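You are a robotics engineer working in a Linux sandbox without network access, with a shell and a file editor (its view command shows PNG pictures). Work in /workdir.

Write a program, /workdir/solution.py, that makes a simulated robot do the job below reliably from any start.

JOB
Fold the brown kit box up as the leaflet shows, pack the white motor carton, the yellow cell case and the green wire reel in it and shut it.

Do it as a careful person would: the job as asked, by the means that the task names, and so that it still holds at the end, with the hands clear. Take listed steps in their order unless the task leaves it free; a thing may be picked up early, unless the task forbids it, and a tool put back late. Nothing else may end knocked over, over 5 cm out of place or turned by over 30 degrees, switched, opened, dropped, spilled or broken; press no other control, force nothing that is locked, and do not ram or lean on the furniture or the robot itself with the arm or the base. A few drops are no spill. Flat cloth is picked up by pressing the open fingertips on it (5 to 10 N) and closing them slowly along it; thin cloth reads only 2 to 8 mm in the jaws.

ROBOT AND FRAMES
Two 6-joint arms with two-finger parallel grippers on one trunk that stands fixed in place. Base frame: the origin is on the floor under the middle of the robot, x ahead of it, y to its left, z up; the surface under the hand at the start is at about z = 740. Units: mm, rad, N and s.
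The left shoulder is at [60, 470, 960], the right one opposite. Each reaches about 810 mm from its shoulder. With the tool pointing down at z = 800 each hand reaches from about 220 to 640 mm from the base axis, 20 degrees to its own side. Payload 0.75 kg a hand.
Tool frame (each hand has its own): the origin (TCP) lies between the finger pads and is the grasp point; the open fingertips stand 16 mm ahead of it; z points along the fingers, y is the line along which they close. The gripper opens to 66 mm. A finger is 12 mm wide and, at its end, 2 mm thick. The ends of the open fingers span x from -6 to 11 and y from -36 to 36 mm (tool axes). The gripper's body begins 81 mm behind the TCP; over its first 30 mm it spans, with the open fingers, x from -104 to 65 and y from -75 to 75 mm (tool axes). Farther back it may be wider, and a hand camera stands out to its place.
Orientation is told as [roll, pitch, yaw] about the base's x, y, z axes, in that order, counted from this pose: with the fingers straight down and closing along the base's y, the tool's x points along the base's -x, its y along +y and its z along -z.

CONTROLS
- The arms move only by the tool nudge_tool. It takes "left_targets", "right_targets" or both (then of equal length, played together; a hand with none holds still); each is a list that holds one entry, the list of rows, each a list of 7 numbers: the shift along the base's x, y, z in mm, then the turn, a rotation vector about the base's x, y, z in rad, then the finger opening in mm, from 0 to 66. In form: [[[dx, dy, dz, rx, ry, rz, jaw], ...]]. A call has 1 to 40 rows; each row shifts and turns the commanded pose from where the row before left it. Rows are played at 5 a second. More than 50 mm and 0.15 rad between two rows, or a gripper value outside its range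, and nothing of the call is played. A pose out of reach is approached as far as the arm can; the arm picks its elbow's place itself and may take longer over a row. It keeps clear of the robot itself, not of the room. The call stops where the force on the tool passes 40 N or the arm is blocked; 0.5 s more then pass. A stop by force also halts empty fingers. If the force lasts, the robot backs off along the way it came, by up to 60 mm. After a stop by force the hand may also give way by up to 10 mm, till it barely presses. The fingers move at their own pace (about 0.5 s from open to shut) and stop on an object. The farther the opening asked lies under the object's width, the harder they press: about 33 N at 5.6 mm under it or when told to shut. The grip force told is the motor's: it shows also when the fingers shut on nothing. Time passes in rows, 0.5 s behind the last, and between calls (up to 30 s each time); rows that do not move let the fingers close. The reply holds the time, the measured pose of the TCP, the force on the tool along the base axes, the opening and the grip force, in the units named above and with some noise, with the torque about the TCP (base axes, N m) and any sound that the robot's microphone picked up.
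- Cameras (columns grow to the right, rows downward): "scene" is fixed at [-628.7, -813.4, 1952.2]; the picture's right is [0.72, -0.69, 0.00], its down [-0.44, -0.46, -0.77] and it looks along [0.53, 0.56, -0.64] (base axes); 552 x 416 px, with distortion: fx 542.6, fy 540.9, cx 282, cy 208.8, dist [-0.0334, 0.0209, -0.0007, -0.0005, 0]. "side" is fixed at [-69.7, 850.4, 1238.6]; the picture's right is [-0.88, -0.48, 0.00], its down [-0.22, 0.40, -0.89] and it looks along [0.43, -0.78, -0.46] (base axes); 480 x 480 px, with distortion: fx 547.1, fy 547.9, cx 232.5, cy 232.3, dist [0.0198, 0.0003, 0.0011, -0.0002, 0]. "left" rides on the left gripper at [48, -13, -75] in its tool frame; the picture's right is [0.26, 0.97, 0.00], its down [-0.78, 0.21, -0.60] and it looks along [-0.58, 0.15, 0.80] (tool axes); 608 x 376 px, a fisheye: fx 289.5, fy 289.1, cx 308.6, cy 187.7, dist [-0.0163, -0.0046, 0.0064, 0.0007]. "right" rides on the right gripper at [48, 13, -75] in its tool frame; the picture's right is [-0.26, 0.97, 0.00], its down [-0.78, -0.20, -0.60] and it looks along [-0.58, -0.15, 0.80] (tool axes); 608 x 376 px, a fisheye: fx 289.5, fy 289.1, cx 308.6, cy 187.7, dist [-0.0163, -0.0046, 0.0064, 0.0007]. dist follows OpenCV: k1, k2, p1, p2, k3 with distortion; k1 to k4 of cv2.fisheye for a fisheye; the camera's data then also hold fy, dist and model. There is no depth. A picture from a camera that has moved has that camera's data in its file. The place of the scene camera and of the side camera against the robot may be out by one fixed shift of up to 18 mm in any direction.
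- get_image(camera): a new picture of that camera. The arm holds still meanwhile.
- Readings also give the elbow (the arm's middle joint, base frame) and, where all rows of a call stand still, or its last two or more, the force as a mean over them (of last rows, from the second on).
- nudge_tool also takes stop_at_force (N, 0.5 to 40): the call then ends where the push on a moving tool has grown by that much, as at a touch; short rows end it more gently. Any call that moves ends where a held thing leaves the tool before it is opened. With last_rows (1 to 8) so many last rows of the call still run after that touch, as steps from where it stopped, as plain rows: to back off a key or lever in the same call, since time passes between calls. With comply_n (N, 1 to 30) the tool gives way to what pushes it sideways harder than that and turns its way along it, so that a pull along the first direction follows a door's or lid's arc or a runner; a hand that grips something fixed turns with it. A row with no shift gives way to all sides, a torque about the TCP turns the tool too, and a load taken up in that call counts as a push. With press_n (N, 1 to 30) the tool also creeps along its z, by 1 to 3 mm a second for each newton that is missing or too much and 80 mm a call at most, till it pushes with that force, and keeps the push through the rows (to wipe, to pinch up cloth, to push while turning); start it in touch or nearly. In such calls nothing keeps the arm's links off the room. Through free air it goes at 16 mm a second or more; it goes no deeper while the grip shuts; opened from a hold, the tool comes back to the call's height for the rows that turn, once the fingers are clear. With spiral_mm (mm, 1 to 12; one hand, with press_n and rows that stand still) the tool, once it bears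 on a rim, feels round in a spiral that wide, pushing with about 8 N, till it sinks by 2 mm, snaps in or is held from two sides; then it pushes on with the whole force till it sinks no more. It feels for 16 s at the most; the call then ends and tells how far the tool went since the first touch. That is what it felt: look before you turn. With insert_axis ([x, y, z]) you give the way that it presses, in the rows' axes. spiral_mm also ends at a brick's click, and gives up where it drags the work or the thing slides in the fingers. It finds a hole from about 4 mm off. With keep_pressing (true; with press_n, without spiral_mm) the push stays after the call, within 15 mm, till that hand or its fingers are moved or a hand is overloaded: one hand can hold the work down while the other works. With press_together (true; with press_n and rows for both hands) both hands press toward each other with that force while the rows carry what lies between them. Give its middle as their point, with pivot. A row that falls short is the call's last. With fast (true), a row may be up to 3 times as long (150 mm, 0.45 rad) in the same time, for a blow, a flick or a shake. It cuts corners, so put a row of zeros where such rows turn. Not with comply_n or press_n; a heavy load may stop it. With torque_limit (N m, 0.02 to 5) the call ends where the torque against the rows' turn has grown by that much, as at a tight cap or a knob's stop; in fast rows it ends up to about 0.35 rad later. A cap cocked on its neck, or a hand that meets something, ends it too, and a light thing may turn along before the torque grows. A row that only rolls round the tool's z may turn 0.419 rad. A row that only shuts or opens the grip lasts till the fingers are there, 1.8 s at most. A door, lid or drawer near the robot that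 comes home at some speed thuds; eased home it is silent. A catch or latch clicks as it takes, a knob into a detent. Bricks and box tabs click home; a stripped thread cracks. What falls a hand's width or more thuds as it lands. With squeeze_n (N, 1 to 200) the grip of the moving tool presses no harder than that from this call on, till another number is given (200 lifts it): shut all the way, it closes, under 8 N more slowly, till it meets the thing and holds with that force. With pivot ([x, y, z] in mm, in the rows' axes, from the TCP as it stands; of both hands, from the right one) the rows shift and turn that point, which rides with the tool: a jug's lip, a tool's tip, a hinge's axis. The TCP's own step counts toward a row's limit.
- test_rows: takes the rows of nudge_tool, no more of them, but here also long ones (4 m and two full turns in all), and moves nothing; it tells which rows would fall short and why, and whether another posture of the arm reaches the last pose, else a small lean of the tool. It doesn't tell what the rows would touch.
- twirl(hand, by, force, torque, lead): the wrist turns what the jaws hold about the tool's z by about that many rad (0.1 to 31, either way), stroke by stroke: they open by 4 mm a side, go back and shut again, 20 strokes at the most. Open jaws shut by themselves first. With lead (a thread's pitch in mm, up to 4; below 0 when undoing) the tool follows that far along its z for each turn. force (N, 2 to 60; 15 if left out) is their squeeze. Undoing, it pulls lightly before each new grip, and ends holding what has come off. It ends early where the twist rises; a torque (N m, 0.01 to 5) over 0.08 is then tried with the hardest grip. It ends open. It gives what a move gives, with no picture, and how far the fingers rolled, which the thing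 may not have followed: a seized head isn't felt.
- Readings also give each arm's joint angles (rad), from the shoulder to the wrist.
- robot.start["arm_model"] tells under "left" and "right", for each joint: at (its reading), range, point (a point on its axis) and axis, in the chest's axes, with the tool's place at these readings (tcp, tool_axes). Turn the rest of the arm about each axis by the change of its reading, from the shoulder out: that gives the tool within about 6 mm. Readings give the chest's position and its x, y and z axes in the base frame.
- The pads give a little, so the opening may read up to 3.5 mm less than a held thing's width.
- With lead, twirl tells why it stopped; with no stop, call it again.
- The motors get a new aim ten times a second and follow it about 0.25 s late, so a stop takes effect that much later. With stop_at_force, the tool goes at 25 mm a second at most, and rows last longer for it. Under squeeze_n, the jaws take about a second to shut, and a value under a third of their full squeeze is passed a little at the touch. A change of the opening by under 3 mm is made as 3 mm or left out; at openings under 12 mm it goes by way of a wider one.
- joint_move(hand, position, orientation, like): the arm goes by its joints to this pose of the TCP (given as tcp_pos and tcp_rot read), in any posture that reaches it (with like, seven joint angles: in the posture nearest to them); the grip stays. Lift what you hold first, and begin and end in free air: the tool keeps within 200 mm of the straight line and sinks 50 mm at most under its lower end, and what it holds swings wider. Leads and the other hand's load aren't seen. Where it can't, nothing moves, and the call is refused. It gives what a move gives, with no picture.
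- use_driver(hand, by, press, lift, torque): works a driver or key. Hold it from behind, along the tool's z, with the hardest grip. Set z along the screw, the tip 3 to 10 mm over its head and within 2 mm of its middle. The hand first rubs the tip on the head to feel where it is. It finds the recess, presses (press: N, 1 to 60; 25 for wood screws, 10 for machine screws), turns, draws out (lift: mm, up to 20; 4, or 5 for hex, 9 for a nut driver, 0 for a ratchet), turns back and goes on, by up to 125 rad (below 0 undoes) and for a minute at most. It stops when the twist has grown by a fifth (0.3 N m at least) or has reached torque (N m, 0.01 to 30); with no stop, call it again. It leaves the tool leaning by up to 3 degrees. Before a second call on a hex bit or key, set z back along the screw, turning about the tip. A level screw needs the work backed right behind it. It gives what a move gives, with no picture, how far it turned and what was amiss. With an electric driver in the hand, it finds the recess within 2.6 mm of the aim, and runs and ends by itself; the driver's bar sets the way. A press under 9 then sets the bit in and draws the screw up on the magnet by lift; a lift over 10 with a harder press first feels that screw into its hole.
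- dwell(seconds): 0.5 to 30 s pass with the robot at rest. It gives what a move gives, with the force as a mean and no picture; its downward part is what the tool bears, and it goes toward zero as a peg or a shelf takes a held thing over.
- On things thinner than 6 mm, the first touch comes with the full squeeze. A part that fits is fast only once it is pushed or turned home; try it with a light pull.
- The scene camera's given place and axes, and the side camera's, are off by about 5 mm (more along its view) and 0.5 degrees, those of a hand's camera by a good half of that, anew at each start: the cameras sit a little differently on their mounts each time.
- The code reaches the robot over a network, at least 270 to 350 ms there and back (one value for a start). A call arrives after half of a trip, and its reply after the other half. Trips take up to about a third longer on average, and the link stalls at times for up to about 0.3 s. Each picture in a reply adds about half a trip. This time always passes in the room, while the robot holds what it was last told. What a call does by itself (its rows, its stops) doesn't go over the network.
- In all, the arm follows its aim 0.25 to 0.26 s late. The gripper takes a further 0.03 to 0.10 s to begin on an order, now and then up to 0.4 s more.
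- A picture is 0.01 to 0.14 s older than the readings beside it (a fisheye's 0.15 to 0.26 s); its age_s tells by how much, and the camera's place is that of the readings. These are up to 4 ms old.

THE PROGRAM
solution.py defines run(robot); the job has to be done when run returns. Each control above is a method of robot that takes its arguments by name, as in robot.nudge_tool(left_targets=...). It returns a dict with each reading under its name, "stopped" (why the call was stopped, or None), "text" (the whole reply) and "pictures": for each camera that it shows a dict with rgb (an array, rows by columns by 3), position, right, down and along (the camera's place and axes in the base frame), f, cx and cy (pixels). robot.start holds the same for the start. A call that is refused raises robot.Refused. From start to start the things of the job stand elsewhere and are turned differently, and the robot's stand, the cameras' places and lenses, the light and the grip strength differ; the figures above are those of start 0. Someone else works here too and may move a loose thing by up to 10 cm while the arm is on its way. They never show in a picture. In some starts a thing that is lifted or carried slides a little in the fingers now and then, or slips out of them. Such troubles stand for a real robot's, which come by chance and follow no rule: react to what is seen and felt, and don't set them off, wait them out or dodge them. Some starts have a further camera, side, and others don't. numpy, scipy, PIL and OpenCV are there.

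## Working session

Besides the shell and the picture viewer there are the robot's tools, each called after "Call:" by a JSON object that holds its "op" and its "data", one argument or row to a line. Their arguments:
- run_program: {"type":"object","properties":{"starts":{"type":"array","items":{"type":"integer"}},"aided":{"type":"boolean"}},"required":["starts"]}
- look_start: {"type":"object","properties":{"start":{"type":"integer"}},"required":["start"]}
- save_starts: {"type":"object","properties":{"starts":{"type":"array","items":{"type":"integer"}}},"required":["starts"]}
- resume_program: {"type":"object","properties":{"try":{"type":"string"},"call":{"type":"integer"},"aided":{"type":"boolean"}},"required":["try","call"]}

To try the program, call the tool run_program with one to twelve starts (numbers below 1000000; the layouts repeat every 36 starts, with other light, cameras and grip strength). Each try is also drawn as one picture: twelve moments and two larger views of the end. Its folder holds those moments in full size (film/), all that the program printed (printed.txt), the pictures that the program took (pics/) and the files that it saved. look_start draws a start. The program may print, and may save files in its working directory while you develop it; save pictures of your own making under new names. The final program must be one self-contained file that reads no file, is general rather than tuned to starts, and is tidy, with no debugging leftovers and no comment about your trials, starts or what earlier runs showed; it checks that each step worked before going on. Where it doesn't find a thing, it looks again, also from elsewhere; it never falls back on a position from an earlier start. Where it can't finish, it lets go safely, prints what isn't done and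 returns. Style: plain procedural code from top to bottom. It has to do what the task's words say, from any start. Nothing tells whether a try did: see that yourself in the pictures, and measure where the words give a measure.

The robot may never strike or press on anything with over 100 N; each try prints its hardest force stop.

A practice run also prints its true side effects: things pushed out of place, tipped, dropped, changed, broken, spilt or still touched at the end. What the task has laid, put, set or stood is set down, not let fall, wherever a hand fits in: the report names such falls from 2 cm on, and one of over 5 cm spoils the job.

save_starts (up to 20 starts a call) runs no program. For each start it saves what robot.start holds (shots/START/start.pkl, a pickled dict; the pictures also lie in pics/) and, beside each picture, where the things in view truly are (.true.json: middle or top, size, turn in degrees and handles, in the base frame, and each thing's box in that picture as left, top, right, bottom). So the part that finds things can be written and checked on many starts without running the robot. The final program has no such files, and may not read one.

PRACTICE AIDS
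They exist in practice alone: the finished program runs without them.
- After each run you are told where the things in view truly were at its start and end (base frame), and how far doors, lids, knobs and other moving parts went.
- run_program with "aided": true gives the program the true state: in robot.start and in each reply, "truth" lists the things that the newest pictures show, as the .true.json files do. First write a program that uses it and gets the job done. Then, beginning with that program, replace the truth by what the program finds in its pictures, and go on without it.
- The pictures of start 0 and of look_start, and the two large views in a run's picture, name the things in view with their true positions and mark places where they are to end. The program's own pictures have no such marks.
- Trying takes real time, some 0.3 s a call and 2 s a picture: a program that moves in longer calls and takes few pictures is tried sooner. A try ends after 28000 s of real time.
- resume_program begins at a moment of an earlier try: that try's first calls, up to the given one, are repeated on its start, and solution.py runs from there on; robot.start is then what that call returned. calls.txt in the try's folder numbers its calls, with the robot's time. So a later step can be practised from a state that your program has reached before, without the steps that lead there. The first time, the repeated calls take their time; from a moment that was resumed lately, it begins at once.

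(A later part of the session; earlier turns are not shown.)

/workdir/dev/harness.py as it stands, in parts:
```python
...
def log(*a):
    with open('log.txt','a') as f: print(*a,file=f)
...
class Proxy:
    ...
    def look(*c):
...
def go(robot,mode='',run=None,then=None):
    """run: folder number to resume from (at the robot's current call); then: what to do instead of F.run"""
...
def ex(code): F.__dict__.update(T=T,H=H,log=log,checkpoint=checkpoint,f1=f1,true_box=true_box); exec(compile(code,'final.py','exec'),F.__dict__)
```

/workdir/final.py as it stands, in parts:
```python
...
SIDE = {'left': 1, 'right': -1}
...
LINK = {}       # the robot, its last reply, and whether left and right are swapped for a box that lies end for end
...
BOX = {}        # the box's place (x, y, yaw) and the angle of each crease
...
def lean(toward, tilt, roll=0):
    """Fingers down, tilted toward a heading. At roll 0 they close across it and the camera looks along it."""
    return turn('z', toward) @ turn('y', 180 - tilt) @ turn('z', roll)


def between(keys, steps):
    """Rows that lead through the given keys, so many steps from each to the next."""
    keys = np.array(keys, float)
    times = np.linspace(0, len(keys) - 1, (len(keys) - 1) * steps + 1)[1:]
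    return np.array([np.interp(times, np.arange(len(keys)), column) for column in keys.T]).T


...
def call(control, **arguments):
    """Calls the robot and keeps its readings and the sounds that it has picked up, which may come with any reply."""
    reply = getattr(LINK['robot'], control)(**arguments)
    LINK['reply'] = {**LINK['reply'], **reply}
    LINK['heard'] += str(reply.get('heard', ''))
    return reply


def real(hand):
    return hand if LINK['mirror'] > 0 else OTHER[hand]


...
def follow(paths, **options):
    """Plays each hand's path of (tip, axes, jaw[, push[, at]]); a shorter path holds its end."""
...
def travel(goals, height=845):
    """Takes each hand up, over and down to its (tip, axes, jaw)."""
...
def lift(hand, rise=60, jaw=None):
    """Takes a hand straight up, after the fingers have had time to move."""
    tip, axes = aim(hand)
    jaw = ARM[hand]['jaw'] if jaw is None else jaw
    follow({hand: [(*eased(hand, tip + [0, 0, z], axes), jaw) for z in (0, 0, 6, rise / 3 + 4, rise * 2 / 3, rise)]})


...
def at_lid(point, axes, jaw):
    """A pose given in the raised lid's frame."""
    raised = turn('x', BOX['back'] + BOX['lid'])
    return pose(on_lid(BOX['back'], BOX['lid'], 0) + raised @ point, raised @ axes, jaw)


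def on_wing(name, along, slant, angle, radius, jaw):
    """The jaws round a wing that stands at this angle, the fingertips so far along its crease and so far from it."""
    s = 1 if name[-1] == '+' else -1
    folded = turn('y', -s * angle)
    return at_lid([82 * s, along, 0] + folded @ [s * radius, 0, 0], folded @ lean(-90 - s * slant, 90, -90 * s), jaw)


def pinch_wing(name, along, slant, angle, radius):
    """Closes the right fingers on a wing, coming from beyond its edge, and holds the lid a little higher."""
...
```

```bash
cd /workdir; cat src/p8_run.py; sed -n 100,192p src/p5_look.py; sed -n 140,211p src/p7_pack.py
```

```text
# ---------------------------------------------------------------- the job

def let_go():
    """Puts back what a hand carries, opens the fingers a little and lifts both hands clear."""
    for hand in SIDE:
        load, ARM[hand]['load'] = ARM[hand]['load'], None
        try:
            if load:
                travel({hand: (*load, 0)}, TABLE + 74)
            if aim(hand)[0][2] < TABLE + 220:
                lift(hand, 70, min(66, gap(hand) + 12))
        except Trouble as why:
            print(f'letting go with the {real(hand)} hand: {why}')


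def work(what, done, step, changed=(), tries=3):
    """Does a step, with a fresh look after each go, until the pictures show that it has worked."""
    for attempt in range(tries):
        if done():
            return
        try:
            step(attempt)
        except Trouble as why:
            print(f'{what}: {why}')
            let_go()
        look(*changed)
    if not done():
        raise Trouble(f'{what} did not work')


def bring_to(place, within=10):
    """Slides the box to a place, where it lies within the hands' reach and clear of the robot's stand."""
    try:
        work('sliding the box into place', lambda: lies_at(place, within),
             lambda _: (slide_tray if BOX['back'] > 28 else drag_blank)(place), tries=6)
    except Trouble:
        if not lies_at(place, 16):
            raise


def fold(place, what, done, step, changed, tries=4):
    """Like work, with the box brought to the place before each go."""
    work(what, done, lambda attempt: bring_to(place, 7 if attempt else 10) or step(attempt), changed, tries)


def fold_flap(place, name, angle, least):
    """Folds a flap so that it stays near the angle, and goes on till it is seen to stand over the least."""
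    def step(attempt):
        if attempt and name[-1] == '+' and BOX[name] < 20:  # the table's edge may have been in a finger's way
            bring_to({**place, 'x': place['x'] + 20 * (BOX['x'] < place['x'] + 10)}, 8)
        else:
            bring_to(place, 7 if attempt else 10)
        bend_flap(name, overbend(angle + 3 * (BOX[name] > 0.8 * least)), attempt)

    ears = [ear for ear in PANELS if PANELS[ear][0] == name]
    work(f'folding the {name} panel', lambda: BOX[name] > least, step, [name] + ears, 12)


def fold_tray():
    """Side walls up, ears in, and the front wall rolled over its ears and locked."""
    for name in ('side+', 'side-'):
        fold_flap(WORK, name, 89, 84)
    for name in ('front ear+', 'front ear-', 'back ear+', 'back ear-'):
        fold(FRONT_WORK, f'folding the {name} panel', lambda: BOX[name] > 78,
             lambda attempt: fold_ear(name, 155 + 4 * attempt), [name])
    fold(FRONT_WORK, 'rolling the front wall', lambda: BOX['front'] > 80 and BOX['top'] + BOX['inner'] > 165,
         lambda _: roll_front(), ['front'], 6)


def fold_lid():
    """Raises the lid, folds its wings and flap in and turns the tray round for packing."""
    def wing(name, grip):
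        fold(LID_WORK, f'folding the {name} panel', lambda: BOX[name] > 66,
             lambda attempt: fold_wing(name, grip, 130 + 2 * attempt), ['back', name])

    fold(WORK, 'raising the lid', lambda: BOX['back'] > 28, lambda _: raise_lid(), ['back'])
    wing('wing+', (135, 32))
    fold(LID_WORK, 'folding the flap', lambda: BOX['flap'] > 84,
         lambda attempt: fold_lid_flap(max(13 - 4 * attempt, 1)), ['back', 'flap'])
    wing('wing-', (96, 64))     # the hand has to pass below the folded flap
    bring_to(TRAY)


def shut():
    """Lowers the lid with its wings inside, tucks the flap in and presses it shut."""
    def step(attempt):
        LINK['pressed'] = False
        if BOX['back'] > 80 and BOX['lid'] > 80:
            LINK['pressed'] = press_shut()
        elif BOX['back'] > 80 and BOX['lid'] > 60:
            tuck_flap()
        elif BOX['back'] > 80:
            BOX.update(back=48, lid=40)
        else:
            bring_to({**TRAY, 'x': TRAY['x'] + 8 * min(attempt, 2)}, 7)   # the stand may have been in a hand's way
            lower_lid()

    def is_shut():
        """The lid lay low under the finger, it has stayed down, and it hides every item."""
        return LINK['pressed'] and BOX['back'] > 80 and BOX['lid'] >= 86 and len(unpacked()) == len(ITEMS)

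    work('shutting the lid', is_shut, step, ['back'], 9)
    travel({'left': post('left')})


def run(robot):
    LINK.update(robot=robot, reply=robot.start, heard='', packed=False, pressed=False)
    take_over(1)
    try:
        clear_the_way(calibrate())
        fold_tray()
        fold_lid()
        pack()
        shut()
        print('The box is folded, packed and shut.')
    except Trouble as why:
        let_go()
        print(f'Not done: {why}.')
        if min(agreeing.count(hand) for hand in SIDE) >= 6:
            LINK['seen'] = dict(BOX)
            return views
    raise Trouble('the cameras could not be calibrated on the flat box')


def post(hand, toward=90):
    """Where a hand waits, out of the other's way and with the box in view."""
    return watching(hand, (410, 10 + 140 * SIDE[hand]), -toward * SIDE[hand], 18, 400)


def poses_between(start, goal, step=6):
    """The box's places along a slide to the goal."""
    shift = {'x': goal['x'] - start['x'], 'y': goal['y'] - start['y'], 'yaw': wrapped(goal['yaw'] - start['yaw'])}
    count = int((np.hypot(shift['x'], shift['y']) + 2 * abs(shift['yaw'])) / step) + 1
    return [{key: start[key] + k * shift[key] for key in shift} for k in np.linspace(0, 1, count + 1)[1:]]


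def match_score(views, box, name):
    """How well the edges of a panel and of those that hang on it show.

    Flat edges count less, as shadows look like them; so does a closed front wall, which the bare ears resemble.
    A flap near the angle that it was bent to has a head start, since the table's edge may pass for its edge.
    """
    family, score = [name], 12 * (name not in ('front', 'back') and abs(box[name] - BOX[name]) < 12)
    for other, panel in PANELS.items():
        family += [other] * (panel[0] in family)
    own = np.isin(MARK_PANEL, [list(PANELS).index(member) for member in family])
    for view in views:
        search = edge_search(view, box, 1.5)
        matches = search['match'].max(1).clip(0, 1.4 - 0.4 * search['flat']) - 0.55
        score += matches @ (own[search['keep']] * np.minimum(search['facing'] / 0.25, 1) ** 2)
    return score * (0.4 if name == 'front' and box[name] > 80 else 1)


def likely_folds(views, box, name):
    """How a crease may stand; the front wall's three creases go together, as do back wall, lid and wings."""
    if name == 'front':
        names = 'front', 'top', 'inner'
        keys = [(0, 0, 0), (0, 1, 15), (15, 15, 40), (44, 52, 58), (52, 38, 78), (90, 86, 94)]
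    elif name == 'back':
        names = 'back', 'lid', 'wing+', 'wing-'
        sprung = {(min(box['wing+'], most), min(box['wing-'], most)) for most in (25, 180)}
        keys = [(*key, *wings) for key in ((0, 0), (18, 8), (31, 12), (38, 14), (45, 28), (48, 40), (65, 42))
                for wings in sprung] + [(90, lid, 88, 88) for lid in (56, 71, 80, 90) if LINK['packed']]
    else:
        return [{**box, name: angle} for angle in np.arange(-48.0 if 'ear' in name else 0.0, 97, 3)]
    guesses = [{**box, **dict(zip(names, key))} for key in keys]
    if name == 'back':      # a lid that stands elsewhere than thought draws the whole box aside
        guesses = [fit_box(views, guess, {'x': 10, 'y': 10}, (14, 7))[0] for guess in guesses]
    return [fit_box(views, guess, dict.fromkeys(names, 4), (10, 6, 3))[0] for guess in guesses]


def locate(views):
    """The box where it should be, else on its way there, else anywhere near; and the share of its edges that show."""
    steps = sorted(np.mgrid[-100:101:50, -100:101:50, -22:23:22].reshape(3, -1).T, key=np.linalg.norm)
    around = [{key: BOX[key] + change for key, change in zip(('x', 'y', 'yaw'), step)} for step in steps]
    best = BOX, 0
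    for place in around[:1] + poses_between(BOX, LINK['seen'], 30) + around[1:]:
        box, _, found, count = fit_box(views, {**BOX, **place}, {'x': 20, 'y': 20, 'yaw': 6}, (24, 12, 6, 3))
        best = max(best, (box, found / (count + 10)), key=lambda fit: fit[1])
        if best[1] > 0.83:
            break
    return best


def look(*changed):
    """Sees the box from both sides and updates its place and its creases; the named creases may stand anyhow."""
    for headings in ((45, 90) if changed else (90,), (20, 60, 90)):
        views = []
        for toward in headings:
            travel({hand: post(hand, toward) for hand in SIDE})
            views += [filtered(take_picture(hand)) for hand in SIDE]
        box = locate(views)[0]
        for name in changed:
            box = max(likely_folds(views, box, name), key=lambda guess: match_score(views, guess, name))
        creases = [name for name in list(PANELS)[1:] if box[name] != BOX[name] or name in (*changed, 'back')]
        spread = {'x': 10, 'y': 10, 'yaw': 3, **{name: 2 for name in creases if abs(box[name]) > 20}}
        box, _, found, count = fit_box(views, box, spread, (6, 3))
        if found > 0.75 * count:
            LINK['seen'] = dict(box)
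            BOX.update(box)
            return
    raise Trouble('the box is not to be seen')


def glance(hand):
    """Corrects the box's place from where this hand stands."""
    box, _, found, count = fit_box([filtered(take_picture(hand))], BOX, {'x': 6, 'y': 6, 'yaw': 1}, (16, 8, 4, 3))
    if found < 0.7 * count:
        raise Trouble('the box is not where it was')
    BOX.update(box)

        if not loose:
            LINK['packed'] = True
            return travel({'left': post('left')})
    raise Trouble('not in the box: ' + ', '.join(loose))


# ---------------------------------------------------------------- shutting

def lower_lid():
    """Each hand forks a wing: the rear fingertip carries the lid over while the front one folds the wing in."""
    def fork(hand, back, lid, along, outside, x, toward, tilt, roll, squeeze=0):
        """The rear fingertip so far along the lid, outside it and to the side; the hand leans in from that side."""
        s = SIDE[hand]
        axes = turn('x', max(back + lid, 117) - 125) @ lean(90 + s * toward, tilt, s * roll)
        rear = on_lid(back, lid, along, outside) + [s * x, 0, 0]
        return pose(rear + 30 * s * axes[:, 1], axes, 60, (-s * squeeze, 0, 0))

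    def both(keys, steps):
        follow({hand: [fork(hand, *key) for key in between(keys, steps)] for hand in SIDE}, squeeze_n=200)

    back, lid = BOX['back'] - 2, min(BOX['lid'] - 2, 30)
    start = back, lid, 135, 13, 120, 82, 63, -94
    if BOX['lid'] < 33:
        rise = [(back, lid, 135, 13, 70, 82, 63, -94), (58, 22, 125, 13, 70, 94, 49, -88),
                (75, 25, 108, 6, 68, 108, 41, -86), (86, 26, 94, 3, 64, 108, 41, -72)]
        over = [(90, 27, 90), (90, 56, 90)]
    else:   # a lid that has sprung open again leans further, so its wings have to go in sooner
        rise, over = [(back, 38, 120, 13, 70, 94, 49, -88)], [(55, 44, 90), (65, 42, 93), (90, 40, 93), (90, 56, 90)]
    for hand in SIDE:
        travel({hand: fork(hand, *start)}, 900)
    both([start, *rise, (*over[0], 3, 58, 108, 41, -68)], 4)
    both([(*over[0], 3, x, 108, 41, -68, squeeze) for x, squeeze in ((58, 0), (46, 1), (34, 3))], 4)
    both([(*key, 3, 34, 108, 41, -68, 3) for key in over], 12)
    BOX.update(back=90, lid=71)
    both([(90, 56, 90, 3, 34, 108, 41, -68), (90, 56, 90, 3, 50, 108, 41, -66),
          (90, 63, 102, 3, 54, 108, 41, -52), (90, 72, 115, 3, 54, 108, 41, -42),
          (90, 72, 115, 12, 62, 108, 41, -42), (90, 72, 115, 55, 85, 108, 41, -42)], 4)


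def tuck_flap():
    """With one fingertip on the lid, the other pad steers the flap in behind the front wall; then it presses shut."""
    def at(lid, outside=0, clear=0, force=0):
        """The jaws open as the lid levels out, lest they pinch its end and hold it up."""
        _, y, z = on_lid(90, lid, 173)
        jaw = 52 + 4 * (lid > 71) + 10 * (lid > 80)
        z += 4.8 + clear - (jaw - 1.5 - outside) / np.tan(np.radians(lid))
        return pose([42, y + jaw / 2 - 1.5 - outside, z], lean(180, 42), jaw, (0, 0, -force))

    lid = min(BOX['lid'], 73)
    travel({'left': at(lid, 22, 35)}, 900)
    follow({'left': [at(lid, *key) for key in between([(22, 35), (20, 3), (5, 3), (-2, 2)], 3)]
            + [at(angle, -2, 0, 2) for angle in np.r_[lid:73:2, 73:81, 80]]
            + [at(angle, outside, 0, 3) for angle, outside in ((81, 7), (82, 8), (84, 8), (86, 8), (88, 8), (90, 8))]
            + [at(90, 8, 0, force) for force in (5, 7, 7, 7)]})
    BOX['lid'] = 89
    follow({'left': [at(90, outside, clear) for outside, clear in ((8, 0), (8, 8), (12, 25), (20, 50), (20, 70))]})


def press_shut():
    """Presses the lid and then the front wall's top down; tells whether both lay as high as on a shut box."""
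    def at(z, share=0):
        return world([40, y, z]), axes, 0, (0, 0, -force * share)

    axes, heights = eased('left', world([40, -86, 35]), turned(lean(180, 25, -90)))[1], []
    for y, force in ((-62, 9), (-86, 24)):
        travel({'left': at(80)}, TABLE + 85)
        follow({'left': [at(70), at(62), at(56), at(54, 0.3), at(53, 0.6), at(53, 0.8)] + [at(53, 1)] * 3},
               squeeze_n=200)
        heights.append(fingertips('left')[2])
        follow({'left': [at(53, 0.5), at(54), at(62), at(80)]})
    return heights[0] < 58 and heights[1] > 46
```

View /workdir/runs/130_start12/film.png

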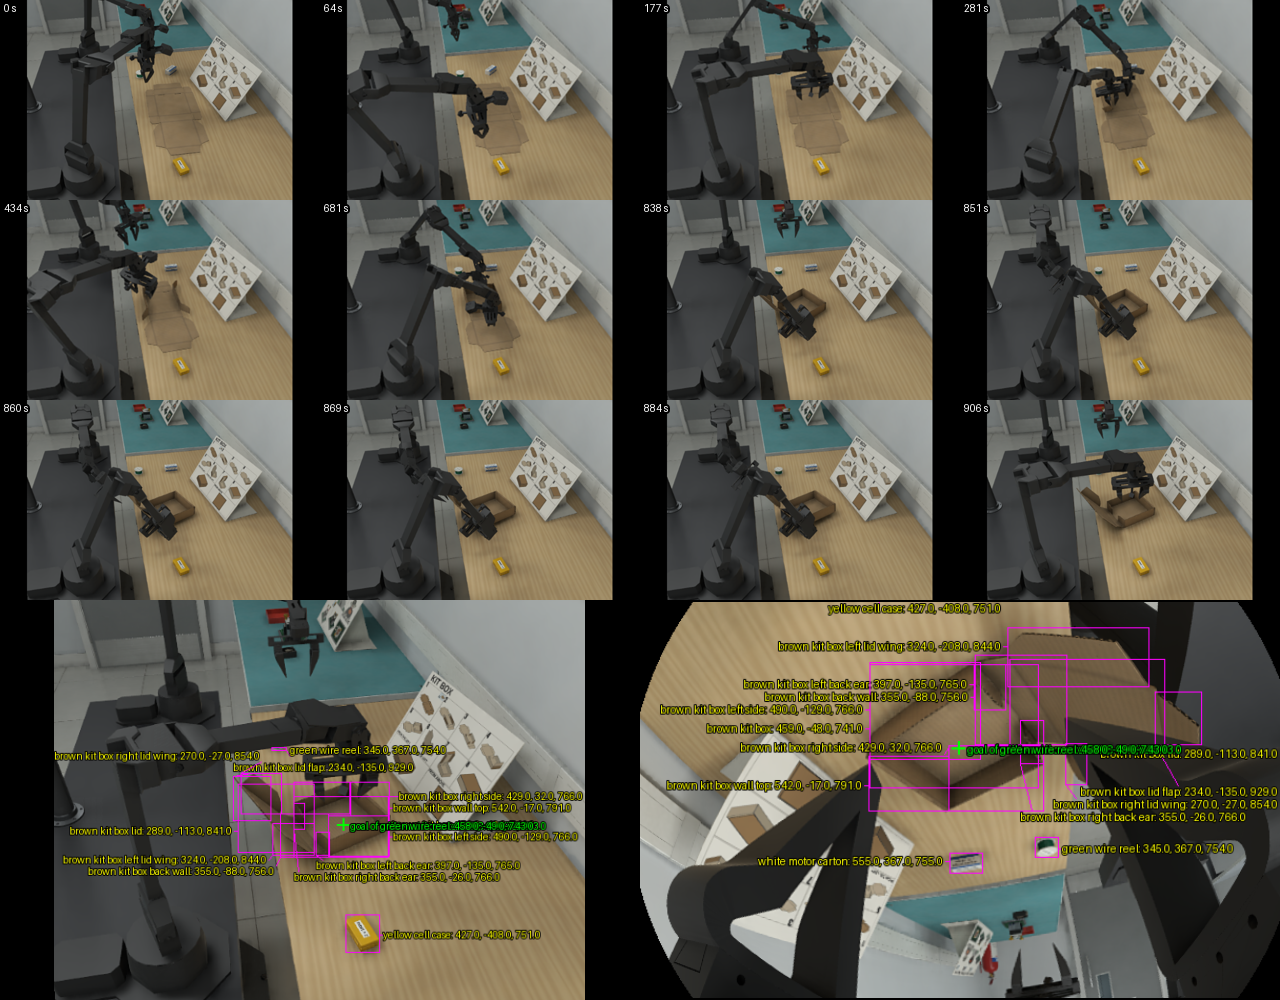

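```bash
cd /workdir; cat dev/l.sh; sed -n 1,200p dev/harness.py | head -150; sed -n 1,36p src/p1_head.py; sed -n 1,32p src/p3_see.py
```

```text
# log of a run without free moves: sh dev/l.sh RUN|- [regex] [lo hi]
python - "$@" <<'P'
import sys,glob,re
d=sorted(glob.glob('/workdir/runs/*'))[-1] if sys.argv[1]=='-' else glob.glob("/workdir/runs/*"+sys.argv[1].replace("/","_start")+("" if "/" in sys.argv[1] else "_*"))[0]
pat=sys.argv[2] if len(sys.argv)>2 else '.'; lo=int(sys.argv[3]) if len(sys.argv)>3 else 0; hi=int(sys.argv[4]) if len(sys.argv)>4 else 99999; print('==',d[14:])
for l in open(d+'/log.txt'):
    w=l.split()
    if not w or not re.search(pat,l) or (w[0].isdigit() and (not lo<=int(w[0])<=hi or (w[1]=='go' and 'go' not in pat and 'stopped' not in l and 'REFUSED' not in l))): continue
    print(re.sub(r'\.0\b','',l.rstrip()).replace('the force on the tool passed its limit','force')[:int(__import__("os").environ.get("W",230))])
P
"""dev wrapper round the final program: logging, truth, resume. MODE: 'truth' replaces what look() finds."""
import sys,pickle,glob,copy,time,traceback; sys.path.insert(0,'/workdir/dev')
import numpy as np, cv2, off, boxm
F=off.load(); H=dict(n=0,rec=[],true=None,items={},pics=0); T0=time.time()
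NAMES={'wire reel':'green wire reel','motor carton':'white motor carton','cell case':'yellow cell case'}
OLD={n:n.replace('front ear','fear').replace('back ear','bear') for n in list(F.PANELS)[1:]}
def log(*a):
    with open('log.txt','a') as f: print(*a,file=f)
def f1(v,n=1): return '['+' '.join(f'{a:.{n}f}' for a in v)+']'
def state(): return copy.deepcopy(dict(ARM={h:{k:v for k,v in a.items() if k!='brightest'} for h,a in F.ARM.items()},BOX=F.BOX,ITEM=F.ITEM,mirror=F.LINK['mirror'],true=H['true'],items=H['items'],off=H.get('off'),seen=F.LINK.get('seen')))
def true_box():
    b=H['true']; m=F.LINK['mirror']
    if not b: return None
    sw=lambda n:n if m>0 or n[-1] not in'+-' else n[:-1]+('-' if n[-1]=='+' else '+')
    return dict(x=b['x'],y=b['y']*m,yaw=np.degrees(b['yaw']) if m>0 else 180-np.degrees(b['yaw']),**{n:np.degrees(b.get(OLD[sw(n)],0)) for n in OLD})
def true_item(n):
    t=H['items'].get(n); m=F.LINK['mirror']; return t and np.array([t['centre'][0],t['centre'][1]*m,t['yaw']*m,t['centre'][2],t['tilt']])
def fresh(n): return OLD[n if F.LINK['mirror']>0 or n[-1] not in'+-' else n[:-1]+('-' if n[-1]=='+' else '+')] in H['fresh']
def take_truth(r):
    if 'truth' in r:
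        T={t['name']:t for t in r['truth']}; H['true']=boxm.box_from_truth(T,H['true']); H['T']=T; H.setdefault('fresh',set()).update(k for k,v in boxm.TN.items() if 'brown kit box '+v in T)
        H['items'].update({n:T[m] for n,m in NAMES.items() if m in T})
def where():
    f=[x for x in traceback.extract_stack() if x.filename.endswith('final.py') and x.name not in('call','follow','travel','lift','work','take_picture','both_pictures','<lambda>','<listcomp>','both')]
    return (f[-1].name+':'+str(f[-1].lineno)) if f else '-'
class Proxy:
    def __init__(s,robot): s.r=robot; s.start=robot.start; s.Refused=robot.Refused
    def nudge_tool(s,**kw):
        k=H.get('split'); keys=[a for a in kw if a.endswith('_targets')]; n=len(kw[keys[0]][0])
        if not k or any(x.name in('travel','pin','lift') for x in traceback.extract_stack()[-5:]): return s.one(**kw)
        text=''
        for i in range(0,n,k):
            r=s.one(**{**kw,**{a:[kw[a][0][i:i+k]] for a in keys}}); text+=r['text']; s.get_image(H.get('cam','scene')); t=true_box(); log('      row',min(i+k,n),f1([t['x'],t['y'],t['yaw']%360]),angles(t))
            if r['stopped']: break
        return {**r,'text':text}
    def one(s,**kw):
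        try: r=s.r.nudge_tool(**kw)
        except s.Refused as e: H['n']+=1; log(H['n'],where(),'REFUSED',str(e)[:200]); raise
        H['n']+=1; F.LINK['reply']=r; out=[]; tb=true_box() if 0 else F.BOX; B=F.turn('z',tb.get('yaw',0))
        for h in F.SIDE:
            if F.real(h)+'_targets' in kw:
                p,R=F.tip_pose(h,F.joints(h)); a,Ra=F.aim(h); f=np.array(r[F.real(h)+'_force'])*[1,F.LINK['mirror'],1]
                out.append(f"{h[0]} {f1(F.local(p) if F.BOX else p)} d{f1((p-a)@B)} r{f1(np.degrees(F.rotvec(R@Ra.T))@B)} F{f1(f@B,0)} g{F.gap(h)}")
        extra=[l for l in r['text'].split('\n') if l and not l.startswith(('t:','left_','right_','chest','left joints','right joints','stop'))]
        free=any(x.name=='travel' for x in traceback.extract_stack()[-6:])
        log(H['n'],('go ' if free else '')+where(),' | '.join(out),(r['stopped'] or '')[:90],extra or '')
        H['rec'].append(dict(kind='move',n=H['n'],free=free,at=where(),r={k:v for k,v in r.items() if k not in('pictures','truth')},hands=[h for h in F.SIDE if F.real(h)+'_targets' in kw],st=state())); return r
    def test_rows(s,**kw):
        r=s.r.test_rows(**kw); H['n']+=1
        if r.get('heard'): log(H['n'],'HEARD in test',r['heard'])
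        if 'fall short' in r['text']: log(H['n'],where(),'TEST',r['text'][:300])
        elif not H.get('shown'): H['shown']=1; log('test says',r['text'][:300])
        return r
    def dwell(s,**kw): H['n']+=1; return s.r.dwell(**kw)
    def get_image(s,camera):
        r=s.r.get_image(camera=camera); H['n']+=1; take_truth(r); p=dict(r['pictures'][camera]); p['rgb']=cv2.imencode('.png',p['rgb'])[1]
        H['rec'].append(dict(kind='pic',n=H['n'],cam=camera,at=where(),pic=p,st=state(),box=true_box(),items={n:true_item(n) for n in NAMES})); return r
def angles(b,t=None): return ' '.join(f"{OLD[n]}={b[n]:.0f}"+(f"/{t[n]:.0f}"+'?'*(not fresh(n)) if t else '') for n in OLD if abs(b[n])>3 or t and abs(t[n])>3)
def checkpoint():
    H['rec'].append(dict(kind='mark',n=H['n'],st=state(),bright={h:F.ARM[h]['brightest'] for h in F.SIDE} if not any(x['kind']=='mark' for x in H['rec']) else None,r={k:v for k,v in F.LINK['reply'].items() if k not in('pictures','truth')}))
def install(mode):
    look0,cal0,solve0,find0=F.look,F.calibrate,F.solve_calibration,F.find_item
    def look(*c):
        before=dict(F.BOX); seen=dict(F.LINK['seen']); H['fresh']=set(); v=look0(*c); t=true_box(); b=F.BOX
        H['rec'].append(dict(kind='look',n=H['n'],before=before,after=dict(b),changed=c,true=t,fresh=[n for n in OLD if fresh(n)],seen=seen))
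        if t:
            log(H['n'],'LOOK',c,f1([t['x'],t['y'],t['yaw']%360]),'err',f1([b['x']-t['x'],b['y']-t['y'],F.wrapped(b['yaw']-t['yaw'])]),angles(b,t))
            if 'truth' in mode:
                o=H.get('off',np.zeros(2)); e=np.array([b['x']-t['x'],b['y']-t['y']])-o; b.update({n:t[n] for n in OLD if fresh(n)})
                if np.abs(e).max()>5 or abs(F.wrapped(b['yaw']-t['yaw']))>2: log('   LOOK pose replaced'); b.update(x=t['x']+o[0],y=t['y']+o[1],yaw=t['yaw'])
                F.LINK['seen']=dict(b)
        else: log(H['n'],'LOOK',c,f1([b['x'],b['y'],b['yaw']%360]),angles(b))
        checkpoint(); return v
    def solve(views):
        r=solve0(views); t=true_box(); b=F.BOX
        log(H['n'],'CAL',len(views),' '.join(f'{h[0]}{m:.1f}' for h,m in r),'err',t and f1([b['x']-t['x'],b['y']-t['y'],F.wrapped(b['yaw']-t['yaw'])]))
        if t: H['off']=np.array([b['x']-t['x'],b['y']-t['y']])
        for h in F.SIDE: c=F.ARM[h]['calibration']; log('   ',h,f1(c[:6]*1000),f1(c[6:9]),f1(c[9:]*1000))
        return r
    def find(view,name,*a):
        p,s=find0(view,name,*a); t=true_item(name)
        if a: log(H['n'],'ITEM',name,f1(p),f'{s:.2f}','true',t is not None and f1(t))
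        return p,s
    def glance(h):
        b0=dict(F.BOX)
        try: glance0(h)
        finally:
            t=true_box(); b=F.BOX; o=H.get('off',np.zeros(2))
            log(H['n'],'GLANCE',h,'moved',f1([b[k]-b0[k] for k in('x','y','yaw')]),'err',t and f1([b['x']-t['x']-o[0],b['y']-t['y']-o[1],F.wrapped(b['yaw']-t['yaw'])]))
    glance0=F.glance; F.glance=glance
    F.look,F.solve_calibration,F.find_item=look,solve,find
def go(robot,mode='',run=None,then=None):
    """run: folder number to resume from (at the robot's current call); then: what to do instead of F.run"""
    install(mode); P=Proxy(robot); take_truth(robot.start)
    try:
        if robot.start['t']>0 and run:
            rec=pickle.load(open(glob.glob(f"/workdir/runs/{run[0]}_start{__import__(chr(111)+chr(115)).getcwd().split(chr(116))[-1]}/rec.pkl")[0],'rb')); marks=[x for x in rec if x['kind']=='mark']; x=[x for x in marks if x['n']==run[1]][-1]; st=x['st']
            F.LINK.update(robot=P,reply=x['r'],heard='',packed=False,pressed=False,mirror=st['mirror']); F.ARM.update(st['ARM']); F.BOX.update(st['BOX']); F.ITEM.update(st['ITEM']); H.update(n=run[1],true=st['true'],items=st['items'],off=st['off']); F.LINK['seen']=st['seen']
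            for h in F.SIDE: F.ARM[h]['brightest']=marks[0]['bright'][h]
            checkpoint(); then()
        elif then: F.LINK.update(robot=P,reply=robot.start,heard='',packed=False,pressed=False); F.take_over(1); then()
        else: F.run(P)
    except F.Trouble as e: log('TROUBLE',e); print('trouble',e)
    except Exception: log(traceback.format_exc()); raise
    finally: log('wall',round(time.time()-T0),'t',F.LINK['reply']['t']); pickle.dump(H['rec'],open('rec.pkl','wb'))
def T(tag,names=('front','top','inner','front ear+','front ear-'),cam='scene'):
    F.LINK['robot'].get_image(cam); t=true_box(); log('   T',tag,f1([t['x'],t['y'],t['yaw']%360]),' '.join(f'{t[n]:.0f}' for n in names))
def ex(code): F.__dict__.update(T=T,H=H,log=log,checkpoint=checkpoint,f1=f1,true_box=true_box); exec(compile(code,'final.py','exec'),F.__dict__)
"""Fold the kit box, pack the motor carton, the cell case and the wire reel in it, and shut it.

Lengths are in mm, forces in N and the box's angles in degrees. The box frame has its origin under the middle of the
box's bottom, +Y toward the lid and z up from the table. The hand cameras do all the looking.
"""
from itertools import product

import cv2
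import numpy as np
from scipy.ndimage import binary_fill_holes
from scipy.optimize import least_squares
from scipy.spatial.transform import Rotation

TABLE = 740.0
SIDE = {'left': 1, 'right': -1}
OTHER = {'left': 'right', 'right': 'left'}
TIP = np.array([3.0, 0.0, 16.0])                        # midway between the fingertips, in the tool frame
JOINT_LOW = np.array([-3.04, -1.80, 0.05, -3.04, -1.82, -3.04])
JOINT_HIGH = np.array([3.02, 1.19, 3.07, 3.02, 2.16, 3.02])
STIFFNESS = np.array([130, 200, 600, 36, 100, 25.0])    # N m for each rad
SAG = np.array([0, 3, 1.55, 12.8, 8.1, 60]) / 1000      # rad for each N m of the arm's weight
DEAD_BAND = np.array([2.4, 7.6, 6.3, 1.75, 3.7, 3.4]) / 1000    # rad by which friction lets a joint trail its command
LOADED_BAND = np.array([0, 1.48, 0.17, 0, 0, 0]) / 1000         # and so much more for each N m that it bears

LINK = {}       # the robot, its last reply, and whether left and right are swapped for a box that lies end for end
ARM = {}        # for each hand: its commanded pose, its aim and its calibration
BOX = {}        # the box's place (x, y, yaw) and the angle of each crease
ITEM = {}       # for each item on the table: x, y, yaw


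class Trouble(Exception):
    """A step did not work."""


# ---------------------------------------------------------------- geometry and kinematics


# ---------------------------------------------------------------- the box as a model of hinged panels

def cut_blank():
    """For each panel: parent, hinge point, hinge axis, outline, and its edges (o free, h hinge, c cut, - unused)."""
    panels = {
        'base': (None, None, None, [(86.5, -91.5), (86.5, 91.5), (-86.5, 91.5), (-86.5, -91.5)], '----'),
        'front': ('base', (0, -91.5), (-1, 0), [(87.5, -91.5), (-87.5, -91.5), (-87.5, -140.5), (87.5, -140.5)],
                  'hc-c'),
        'top': ('front', (0, -140.5), (-1, 0), [(83, -140.5), (-83, -140.5), (-83, -147.4), (83, -147.4)], '----'),
        'inner': ('top', (0, -147.4), (-1, 0),
                  [(83, -147.4), (-83, -147.4), (-80, -193), (-64, -193), (-63, -196), (-31, -196), (-30, -193),
                   (30, -193), (31, -196), (63, -196), (64, -193), (80, -193)], '-oo-o-o-o-oo'),
        'back': ('base', (0, 91.5), (1, 0), [(-87.5, 91.5), (87.5, 91.5), (87.5, 140.6), (-87.5, 140.6)], 'hc-c'),
        'lid': ('back', (0, 140.6), (1, 0), [(-82, 140.2), (82, 140.2), (82, 313.5), (-82, 313.5)], 'h---'),
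        'flap': ('lid', (0, 313.5), (1, 0), [(-76, 313.5), (76, 313.5), (66, 353.7), (-66, 353.7)], 'hooo')}
    for s, end in ((1, '+'), (-1, '-')):
        for name, parent, point, axis, outline, edges in (
                ('side', 'base', (86.5, 0), (0, -1), [(86.5, 88), (86.5, -88), (135.5, -88), (135.5, 88)], 'h-o-'),
                ('front ear', 'side' + end, (0, -88), (-1, 0),
                 [(133.5, -87.3), (89.5, -87.3), (89.5, -147.5), (122.5, -147.5), (133.5, -127)], 'hcooo'),
                ('back ear', 'side' + end, (0, 88), (1, 0),
                 [(89.5, 88), (134, 88), (134, 126), (122.5, 144.5), (89.5, 144.5)], 'hoooc'),
                ('wing', 'lid', (82, 0), (0, -1),
                 [(82, 304), (82, 147), (95, 151), (110.5, 167.5), (122.5, 190), (122.5, 293)], 'h-oooo')):
            outline = [(s * x, y) for x, y in outline]
            if s < 0:
                outline, edges = outline[1::-1] + outline[:1:-1], edges[0] + edges[:0:-1]
            panels[name + end] = (parent, (s * point[0], point[1]), (axis[0], s * axis[1]), outline, edges)
    return panels
```

```bash
cd /workdir; for s in 0 7 12 19 24 30 33 35; do W=150 sh dev/l.sh 129/$s "fold_lid_flap|LOOK \('back', 'flap" 0 2000 | head -12; done; ls runs/129_start12 | head; head -c 1500 runs/129_start12/calls.txt
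```

```text
== 129_start0
444 fold_lid_flap:1207 l [-1.4 200.9 163.5] d[-1.4 2.3 5.1] r[-0 0.7 -0.2] F[-1 1 1] g12.1 stopped in row 34 (left hand): the held thing left the tool
446 fold_lid_flap:1207 l [-0.4 201.5 160.9] d[-0.4 2.9 2.6] r[0 0.3 -0.4] F[-2 3 4] g12.1 | r [-70.5 189.2 135.9] d[-0.5 -1.1 0.8] r[-0.2 -0.1 -0.2] F
449 fold_lid_flap:1210 l [0.8 224.4 221.3] d[0.8 -1.1 -4.2] r[-0.2 -0.2 -0.3] F[11 -8 -1] g66
451 fold_lid_flap:1212 r [-146.3 191.5 134.7] d[1.7 1.3 -0.5] r[0 -0.1 0.1] F[4 5 4] g56.4
453 fold_lid_flap:1214 l [1 225.1 293.9] d[1 -0.3 -1.6] r[-0.4 0.2 -0.3] F[5 -2 -4] g66
455 fold_lid_flap:1214 r [-147.3 190.5 204.6] d[0.7 0.3 -0.6] r[0 -0.2 -0.1] F[0 -1 -5] g56.4
463 LOOK ('back', 'flap') [423 -27.7 121.3] err [7.6 6.8 0.4] front=92/89 top=87/91 inner=94/88 back=38/38 lid=17/16 flap=90/95 side+=94/90 fear+=91/9
== 129_start7
465 fold_lid_flap:1207 l [-1.1 199 166.3] d[-1.1 2.7 6.6] r[0 1.1 -0] F[-2 2 1] g12.5 stopped in row 34 (left hand): the held thing left the tool; the
467 fold_lid_flap:1207 l [-0.2 200.5 162.2] d[-0.2 4.3 2.5] r[-0.4 0.1 -1] F[-0 2 4] g12.3 | r [-69.6 188 136] d[0.4 -0.3 -0.4] r[0.2 -0.2 -0] F[-1 -2
470 fold_lid_flap:1210 l [0.2 221.7 222.8] d[0.2 -0.1 -4.5] r[-0.3 -0.2 -0.1] F[9 -6 -2] g65.5
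472 fold_lid_flap:1212 r [-147.5 187.5 134.9] d[0.5 -0.8 -1.5] r[0.1 -0.3 -0] F[3 5 3] g55.4
474 fold_lid_flap:1214 l [0.9 224.5 298.6] d[0.9 2.6 1.3] r[0.1 0.2 -0.3] F[0 0 -3] g65.5
476 fold_lid_flap:1214 r [-148.5 188.1 206.1] d[-0.5 -0.2 -0.3] r[-0.2 -0.1 0] F[1 -1 -5] g55.4
484 LOOK ('back', 'flap') [438.4 -21.4 119.4] err [-3.2 -0.4 0.1] front=91/89? top=85/90 inner=95/89? back=37/36 lid=14/16 flap=93/91 side+=91/91 fear
== 129_start12
438 fold_lid_flap:1207 l [1.4 203 163.3] d[1.4 9.4 2.7] r[0.4 0.4 -0.7] F[8 -2 1] g11.7
441 fold_lid_flap:1210 l [-0.2 220.9 218.8] d[-0.2 3.6 -10.1] r[-0.3 -0.8 -0.2] F[7 -4 -2] g65.8
443 fold_lid_flap:1212 r [-148.4 185.6 137] d[-0.4 -0.8 -0.1] r[-0.3 -0.5 0] F[3 5 4] g55.9
445 fold_lid_flap:1214 l [-0.7 218.3 297.7] d[-0.7 1.1 -1.2] r[-0.2 0.2 0.1] F[1 -1 -5] g65.8
447 fold_lid_flap:1214 r [-149.4 187.1 205.9] d[-1.4 0.6 -1.2] r[-0.2 -0.3 -0.1] F[2 2 -4] g55.9
455 LOOK ('back', 'flap') [458 -45.7 111.7] err [1.8 3.3 0.3] front=91/89? top=89/87 inner=92/92? back=36/37 lid=17/16 flap=95/10 side+=92/91 fear+=90
== 129_start19
440 fold_lid_flap:1207 l [-1.6 191.1 170.6] d[-1.6 1.4 7.5] r[0.1 0.8 0] F[11 -5 3] g12.4
443 fold_lid_flap:1210 l [-0.1 212.3 234.7] d[-0.1 0.6 2.8] r[-0.2 0.4 0.1] F[11 -5 -1] g66
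445 fold_lid_flap:1212 r [-147.7 184.3 142.7] d[0.3 1.3 3.4] r[-0.2 -0.5 0] F[4 7 3] g56.1
447 fold_lid_flap:1214 l [0.8 212.8 299] d[0.8 1.1 -2.9] r[-0.2 -0 -0.2] F[2 -1 -4] g66
449 fold_lid_flap:1214 r [-149.3 184.8 210.3] d[-1.3 1.8 0.9] r[-0.5 -0.2 0.3] F[0 -1 -4] g56.1
457 LOOK ('back', 'flap') [436 -24.4 121.3] err [-1.3 -2.5 -0.4] front=91/89? top=89/87 inner=91/92? back=40/40 lid=18/17 flap=89/91 side+=92/91 fear+
== 129_start24
455 fold_lid_flap:1207 l [-1.9 198.1 172.4] d[-1.9 5.9 10.6] r[-0.1 1.2 -1] F[7 -4 -0] g13.2 stopped in row 36 (left hand): the held thing left the to
457 fold_lid_flap:1207 l [-0.8 198.1 169.4] d[-0.8 5.9 7.6] r[0.1 0.8 -0.7] F[1 2 7] g13.2 | r [-71.3 185.2 136.8] d[-1.3 0.1 -1.4] r[0.3 0.1 -0.4] F[
460 fold_lid_flap:1210 l [0.7 214.9 228.3] d[0.7 -0.6 -1.8] r[0 0.1 0.3] F[11 -7 -1] g65.7
462 fold_lid_flap:1212 r [-146.8 186.2 137] d[1.2 1 -1.2] r[0.3 -0.3 0] F[3 5 2] g56.4
464 fold_lid_flap:1214 l [1.3 217 300.7] d[1.3 1.5 0.5] r[0.1 0.3 -0.3] F[2 -1 -5] g65.7
466 fold_lid_flap:1214 r [-148.1 185.6 208.9] d[-0.1 0.4 0.7] r[0.3 -0.1 -0] F[1 2 -4] g56.4
474 LOOK ('back', 'flap') [435.9 -37.8 115.3] err [4.7 4.7 0.5] front=91/89? top=92/91 inner=87/88? back=38/36 lid=15/16 flap=85/84 side+=91/91 fear+=
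== 129_start30
466 fold_lid_flap:1207 l [-1.3 199.8 164.5] d[-1.3 1.5 6] r[-0.2 0.9 -0.3] F[-2 1 2] g11.7 stopped in row 34 (right hand): the held thing left the too
468 fold_lid_flap:1207 l [-0.4 200.2 160] d[-0.4 1.9 1.5] r[-0.2 0.2 -0.4] F[10 -3 3] g11.7 | r [-70.4 188.9 134.6] d[-0.4 -1.1 -0.7] r[0 -0.2 -0.3] F
471 fold_lid_flap:1210 l [1.1 223.8 224.6] d[1.1 -1.2 -1.1] r[0 0.1 -0.1] F[11 -7 -2] g66
473 fold_lid_flap:1212 r [-147 191.4 134.2] d[1 1.4 -1.1] r[0.2 -0.3 0] F[3 5 2] g55.5
475 fold_lid_flap:1214 l [0.9 224.3 296.9] d[0.9 -0.7 1.3] r[-0.1 0.3 0.1] F[1 -2 -4] g66
477 fold_lid_flap:1214 r [-148.8 190 203.2] d[-0.8 -0.1 -2.1] r[-0.1 0.1 -0.2] F[1 3 -4] g55.5
485 LOOK ('back', 'flap') [439.1 -27.7 117.4] err [0.3 0.7 -0.2] front=91/89? top=89/91 inner=91/88? back=37/34 lid=14/16 flap=94/93 side+=94/91 fear+
== 129_start33
483 fold_lid_flap:1207 l [0.5 205.3 161.1] d[0.5 7.2 2.6] r[0.2 0.3 -0.7] F[11 -3 1] g14.7
486 fold_lid_flap:1210 l [-0.3 227 223.7] d[-0.3 2.5 -2.1] r[-0.3 -0 -0.3] F[10 -6 -1] g65.9
488 fold_lid_flap:1212 r [-147.2 188.1 137.4] d[0.8 -1.8 2.1] r[-0.3 -0.5 -0.2] F[3 5 2] g56.3
490 fold_lid_flap:1214 l [0.6 224.5 298.6] d[0.6 0 2.8] r[-0.1 0.5 0] F[-0 -1 -4] g65.9
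492 fold_lid_flap:1214 r [-149.2 191.1 207.5] d[-1.2 1.2 2.2] r[-0.6 -0.3 0.2] F[1 0 -5] g56.3
500 LOOK ('back', 'flap') [468.4 -48.1 112.3] err [-1 3 -0.1] front=90/89? top=93/86 inner=84/93? back=36/37 lid=18/17 flap=3/7 side+=89/91 fear+=87/9
520 fold_lid_flap:1207 l [0.9 201.9 159.8] d[0.9 3.3 2.5] r[0.2 -0 -0.6] F[10 -3 -0] g8.2
523 fold_lid_flap:1210 l [3.4 225.9 213.8] d[3.4 4.1 -12.3] r[0.2 -1.1 -0.3] F[9 -4 -4] g65.3
525 fold_lid_flap:1212 r [-146.9 189.4 135.3] d[1.1 0.1 0.4] r[-0.2 -0.6 -0.1] F[3 5 4] g55.6
527 fold_lid_flap:1214 l [0.8 221.1 301.9] d[0.8 -0.7 5.8] r[-0 0.5 0] F[2 -2 -4] g65.9
529 fold_lid_flap:1214 r [-147.9 190.1 206.4] d[0.1 0.9 1.5] r[-0.4 -0.4 0.2] F[0 2 -4] g55.6
== 129_start35
503 fold_lid_flap:1207 l [0.9 198.5 164.6] d[0.9 7 2.5] r[0.1 0.4 -0.6] F[8 -2 1] g11.9
506 fold_lid_flap:1210 l [1.6 217.1 219.2] d[1.6 2.7 -11.5] r[-0.3 -0.8 -0.2] F[5 -3 -3] g65.9
508 fold_lid_flap:1212 r [-146.8 184.8 140.5] d[1.2 0.2 2] r[-0.2 -0.6 0.1] F[3 6 2] g55.9
510 fold_lid_flap:1214 l [1.7 215.3 304.7] d[1.7 0.9 4.1] r[0 0.5 -0.4] F[-0 0 -5] g65.9
512 fold_lid_flap:1214 r [-148.3 185 208.3] d[-0.3 0.4 -0.2] r[-0.2 -0.2 0.1] F[1 1 -4] g55.9
520 LOOK ('back', 'flap') [467.5 -39.8 112.5] err [-8.4 -2.6 -0.2] front=90/89? top=85/87 inner=95/92? back=37/38 lid=18/16 flap=6/9 side+=93/91 fear+
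540 fold_lid_flap:1207 l [1.9 204.3 159.5] d[1.9 6.6 1.6] r[0.4 0.4 -0.3] F[8 -2 1] g8.5
543 fold_lid_flap:1210 l [1.7 224.4 216.4] d[1.7 3.9 -10.5] r[-0.5 -0.7 -0.3] F[7 -4 -2] g65.9
545 fold_lid_flap:1212 r [-147.8 187.9 136.6] d[0.2 -0.6 1.1] r[-0.2 -0.3 0] F[3 5 2] g55.9
547 fold_lid_flap:1214 l [1.3 223.8 297.1] d[1.3 3.3 0.2] r[0.1 0.3 -0.3] F[-0 -0 -4] g65.9
549 fold_lid_flap:1214 r [-148.5 188.1 205.5] d[-0.5 -0.4 0] r[-0.2 -0.3 -0] F[1 1 -4] g55.9
calls.txt
film
film.png
log.txt
pics
printed.txt
rec.pkl
solution.py
1 0.2 s test_rows
2 2.6 s nudge_tool
3 2.9 s get_image
4 3.4 s get_image
5 4.8 s test_rows
6 7.7 s nudge_tool
7 8.2 s get_image
8 8.7 s test_rows
9 11.8 s nudge_tool
10 12.2 s get_image
11 12.7 s test_rows
12 15.8 s nudge_tool
13 16.1 s get_image
14 16.7 s test_rows
15 20.1 s nudge_tool
16 20.6 s get_image
17 21.1 s test_rows
18 23.8 s nudge_tool
19 24.1 s get_image
20 24.8 s test_rows
21 29.6 s nudge_tool
22 30.0 s get_image
23 30.6 s test_rows
24 33.1 s nudge_tool
25 33.5 s get_image
26 34.0 s test_rows
27 41.3 s nudge_tool
28 41.7 s get_image
29 42.3 s test_rows
30 51.2 s nudge_tool
31 51.5 s get_image
32 52.1 s test_rows
33 55.4 s nudge_tool
34 55.8 s get_image
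35 56.4 s test_rows
36 59.0 s nudge_tool
37 59.5 s get_image
38 60.1 s test_rows
39 64.3 s nudge_tool
40 64.7 s get_image
41 65.3 s test_rows
42 68.4 s nudge_tool
43 68.8 s get_image
44 69.3 s test_rows
45 72.4 s nudge_tool
46 72.8 s get_image
47 73.3 s test_rows
48 76.8 s nudge_tool
49 77.2 s get_image
50 77.8 s test_rows
51 80.4 s nudge_tool
52 80.8 s get_image
53 81.5 s test_rows
54 86.4 s nudge_tool
55 86.8 s get_image
56 87.4 s test_rows
57 89.9 s nudge_tool
58 90.2 s get_image
59 90.8 s test_rows
60 94.3 s nudge_tool
61 94.7 s get_image
62 95.3 s test_rows
63 98.6 s nudge_tool
64 99.0 s get_image
65 99.6 s test_rows
66 102.5 s nudge_tool
67 102.9 s get_image
68 128.2 s test_rows
69 135.0 s nudge_tool
70 135.4 s get_image
71 136.2 s test_rows
72 138.1 s nudge_tool
73 138.5 s test_rows
74 142.2 s nudge_tool
75 
```

```bash
cd /workdir; cat > /tmp/w.py <<'E'
import sys; sys.path.insert(0,'/workdir/dev')
import harness
harness.angles=lambda b,t=None:' '.join(f"{n}={b[n]:.0f}"+(f"/{t[n]:.0f}" if t else '') for n in ('back','lid','wing+','wing-','flap'))
def run(robot): harness.go(robot,'',('129',430),lambda: harness.ex('''
def fold_lid_flap(grip):
    def pushing(keys):
        return [at_lid([x, 173 + out, front - jaw / 2], lean(-134, 90, 90), jaw) for x, out, front, jaw in keys]

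    pinch_wing('wing-', 112, 75, 0, -30)
    keys = [(-48, 62, -16, 0), (-48, 27, -16, 0), (-48, 27, -4, 0), (-48, 26, 8, 14), (-48, 22, 19, 28), (-48, 12, 27, 42), (-48, 0, 30, 42),
            (-48, -13, 29, 42), (-46, -25, 28, 40), (-44, -30, 29, 34), (-42, -31, 18, 20), *[(-42, -31, grip - 1, grip)] * 2]
    travel({'left': pushing(keys)[0]}, 1020)
    follow({'left': pushing(between(keys, 3))}, squeeze_n=15)
    log('grip force', LINK['reply'][real('left') + '_gripper_force'])
    call('dwell', seconds=2)
    BOX['flap'] = 94
    follow({'left': pushing(between([keys[-1], (-42, -31, 24, 30), (-42, -31, 52, 66), (-42, -20, 52, 66), (-42, 40, 52, 66)], 4))},
           squeeze_n=200)
    follow({'right': [on_wing('wing-', 112, 75, 0, radius, 56) for radius in (-30, -30, -30, -10, 10, 40, 66)]})
    for hand in SIDE:
        lift(hand, 70)
H['cam']='scene'
H['split']=3
fold_lid_flap(11)
H['split']=0
look('back','flap')
'''))
E
cp /tmp/w.py solution.py
```

```text
(no output)
```

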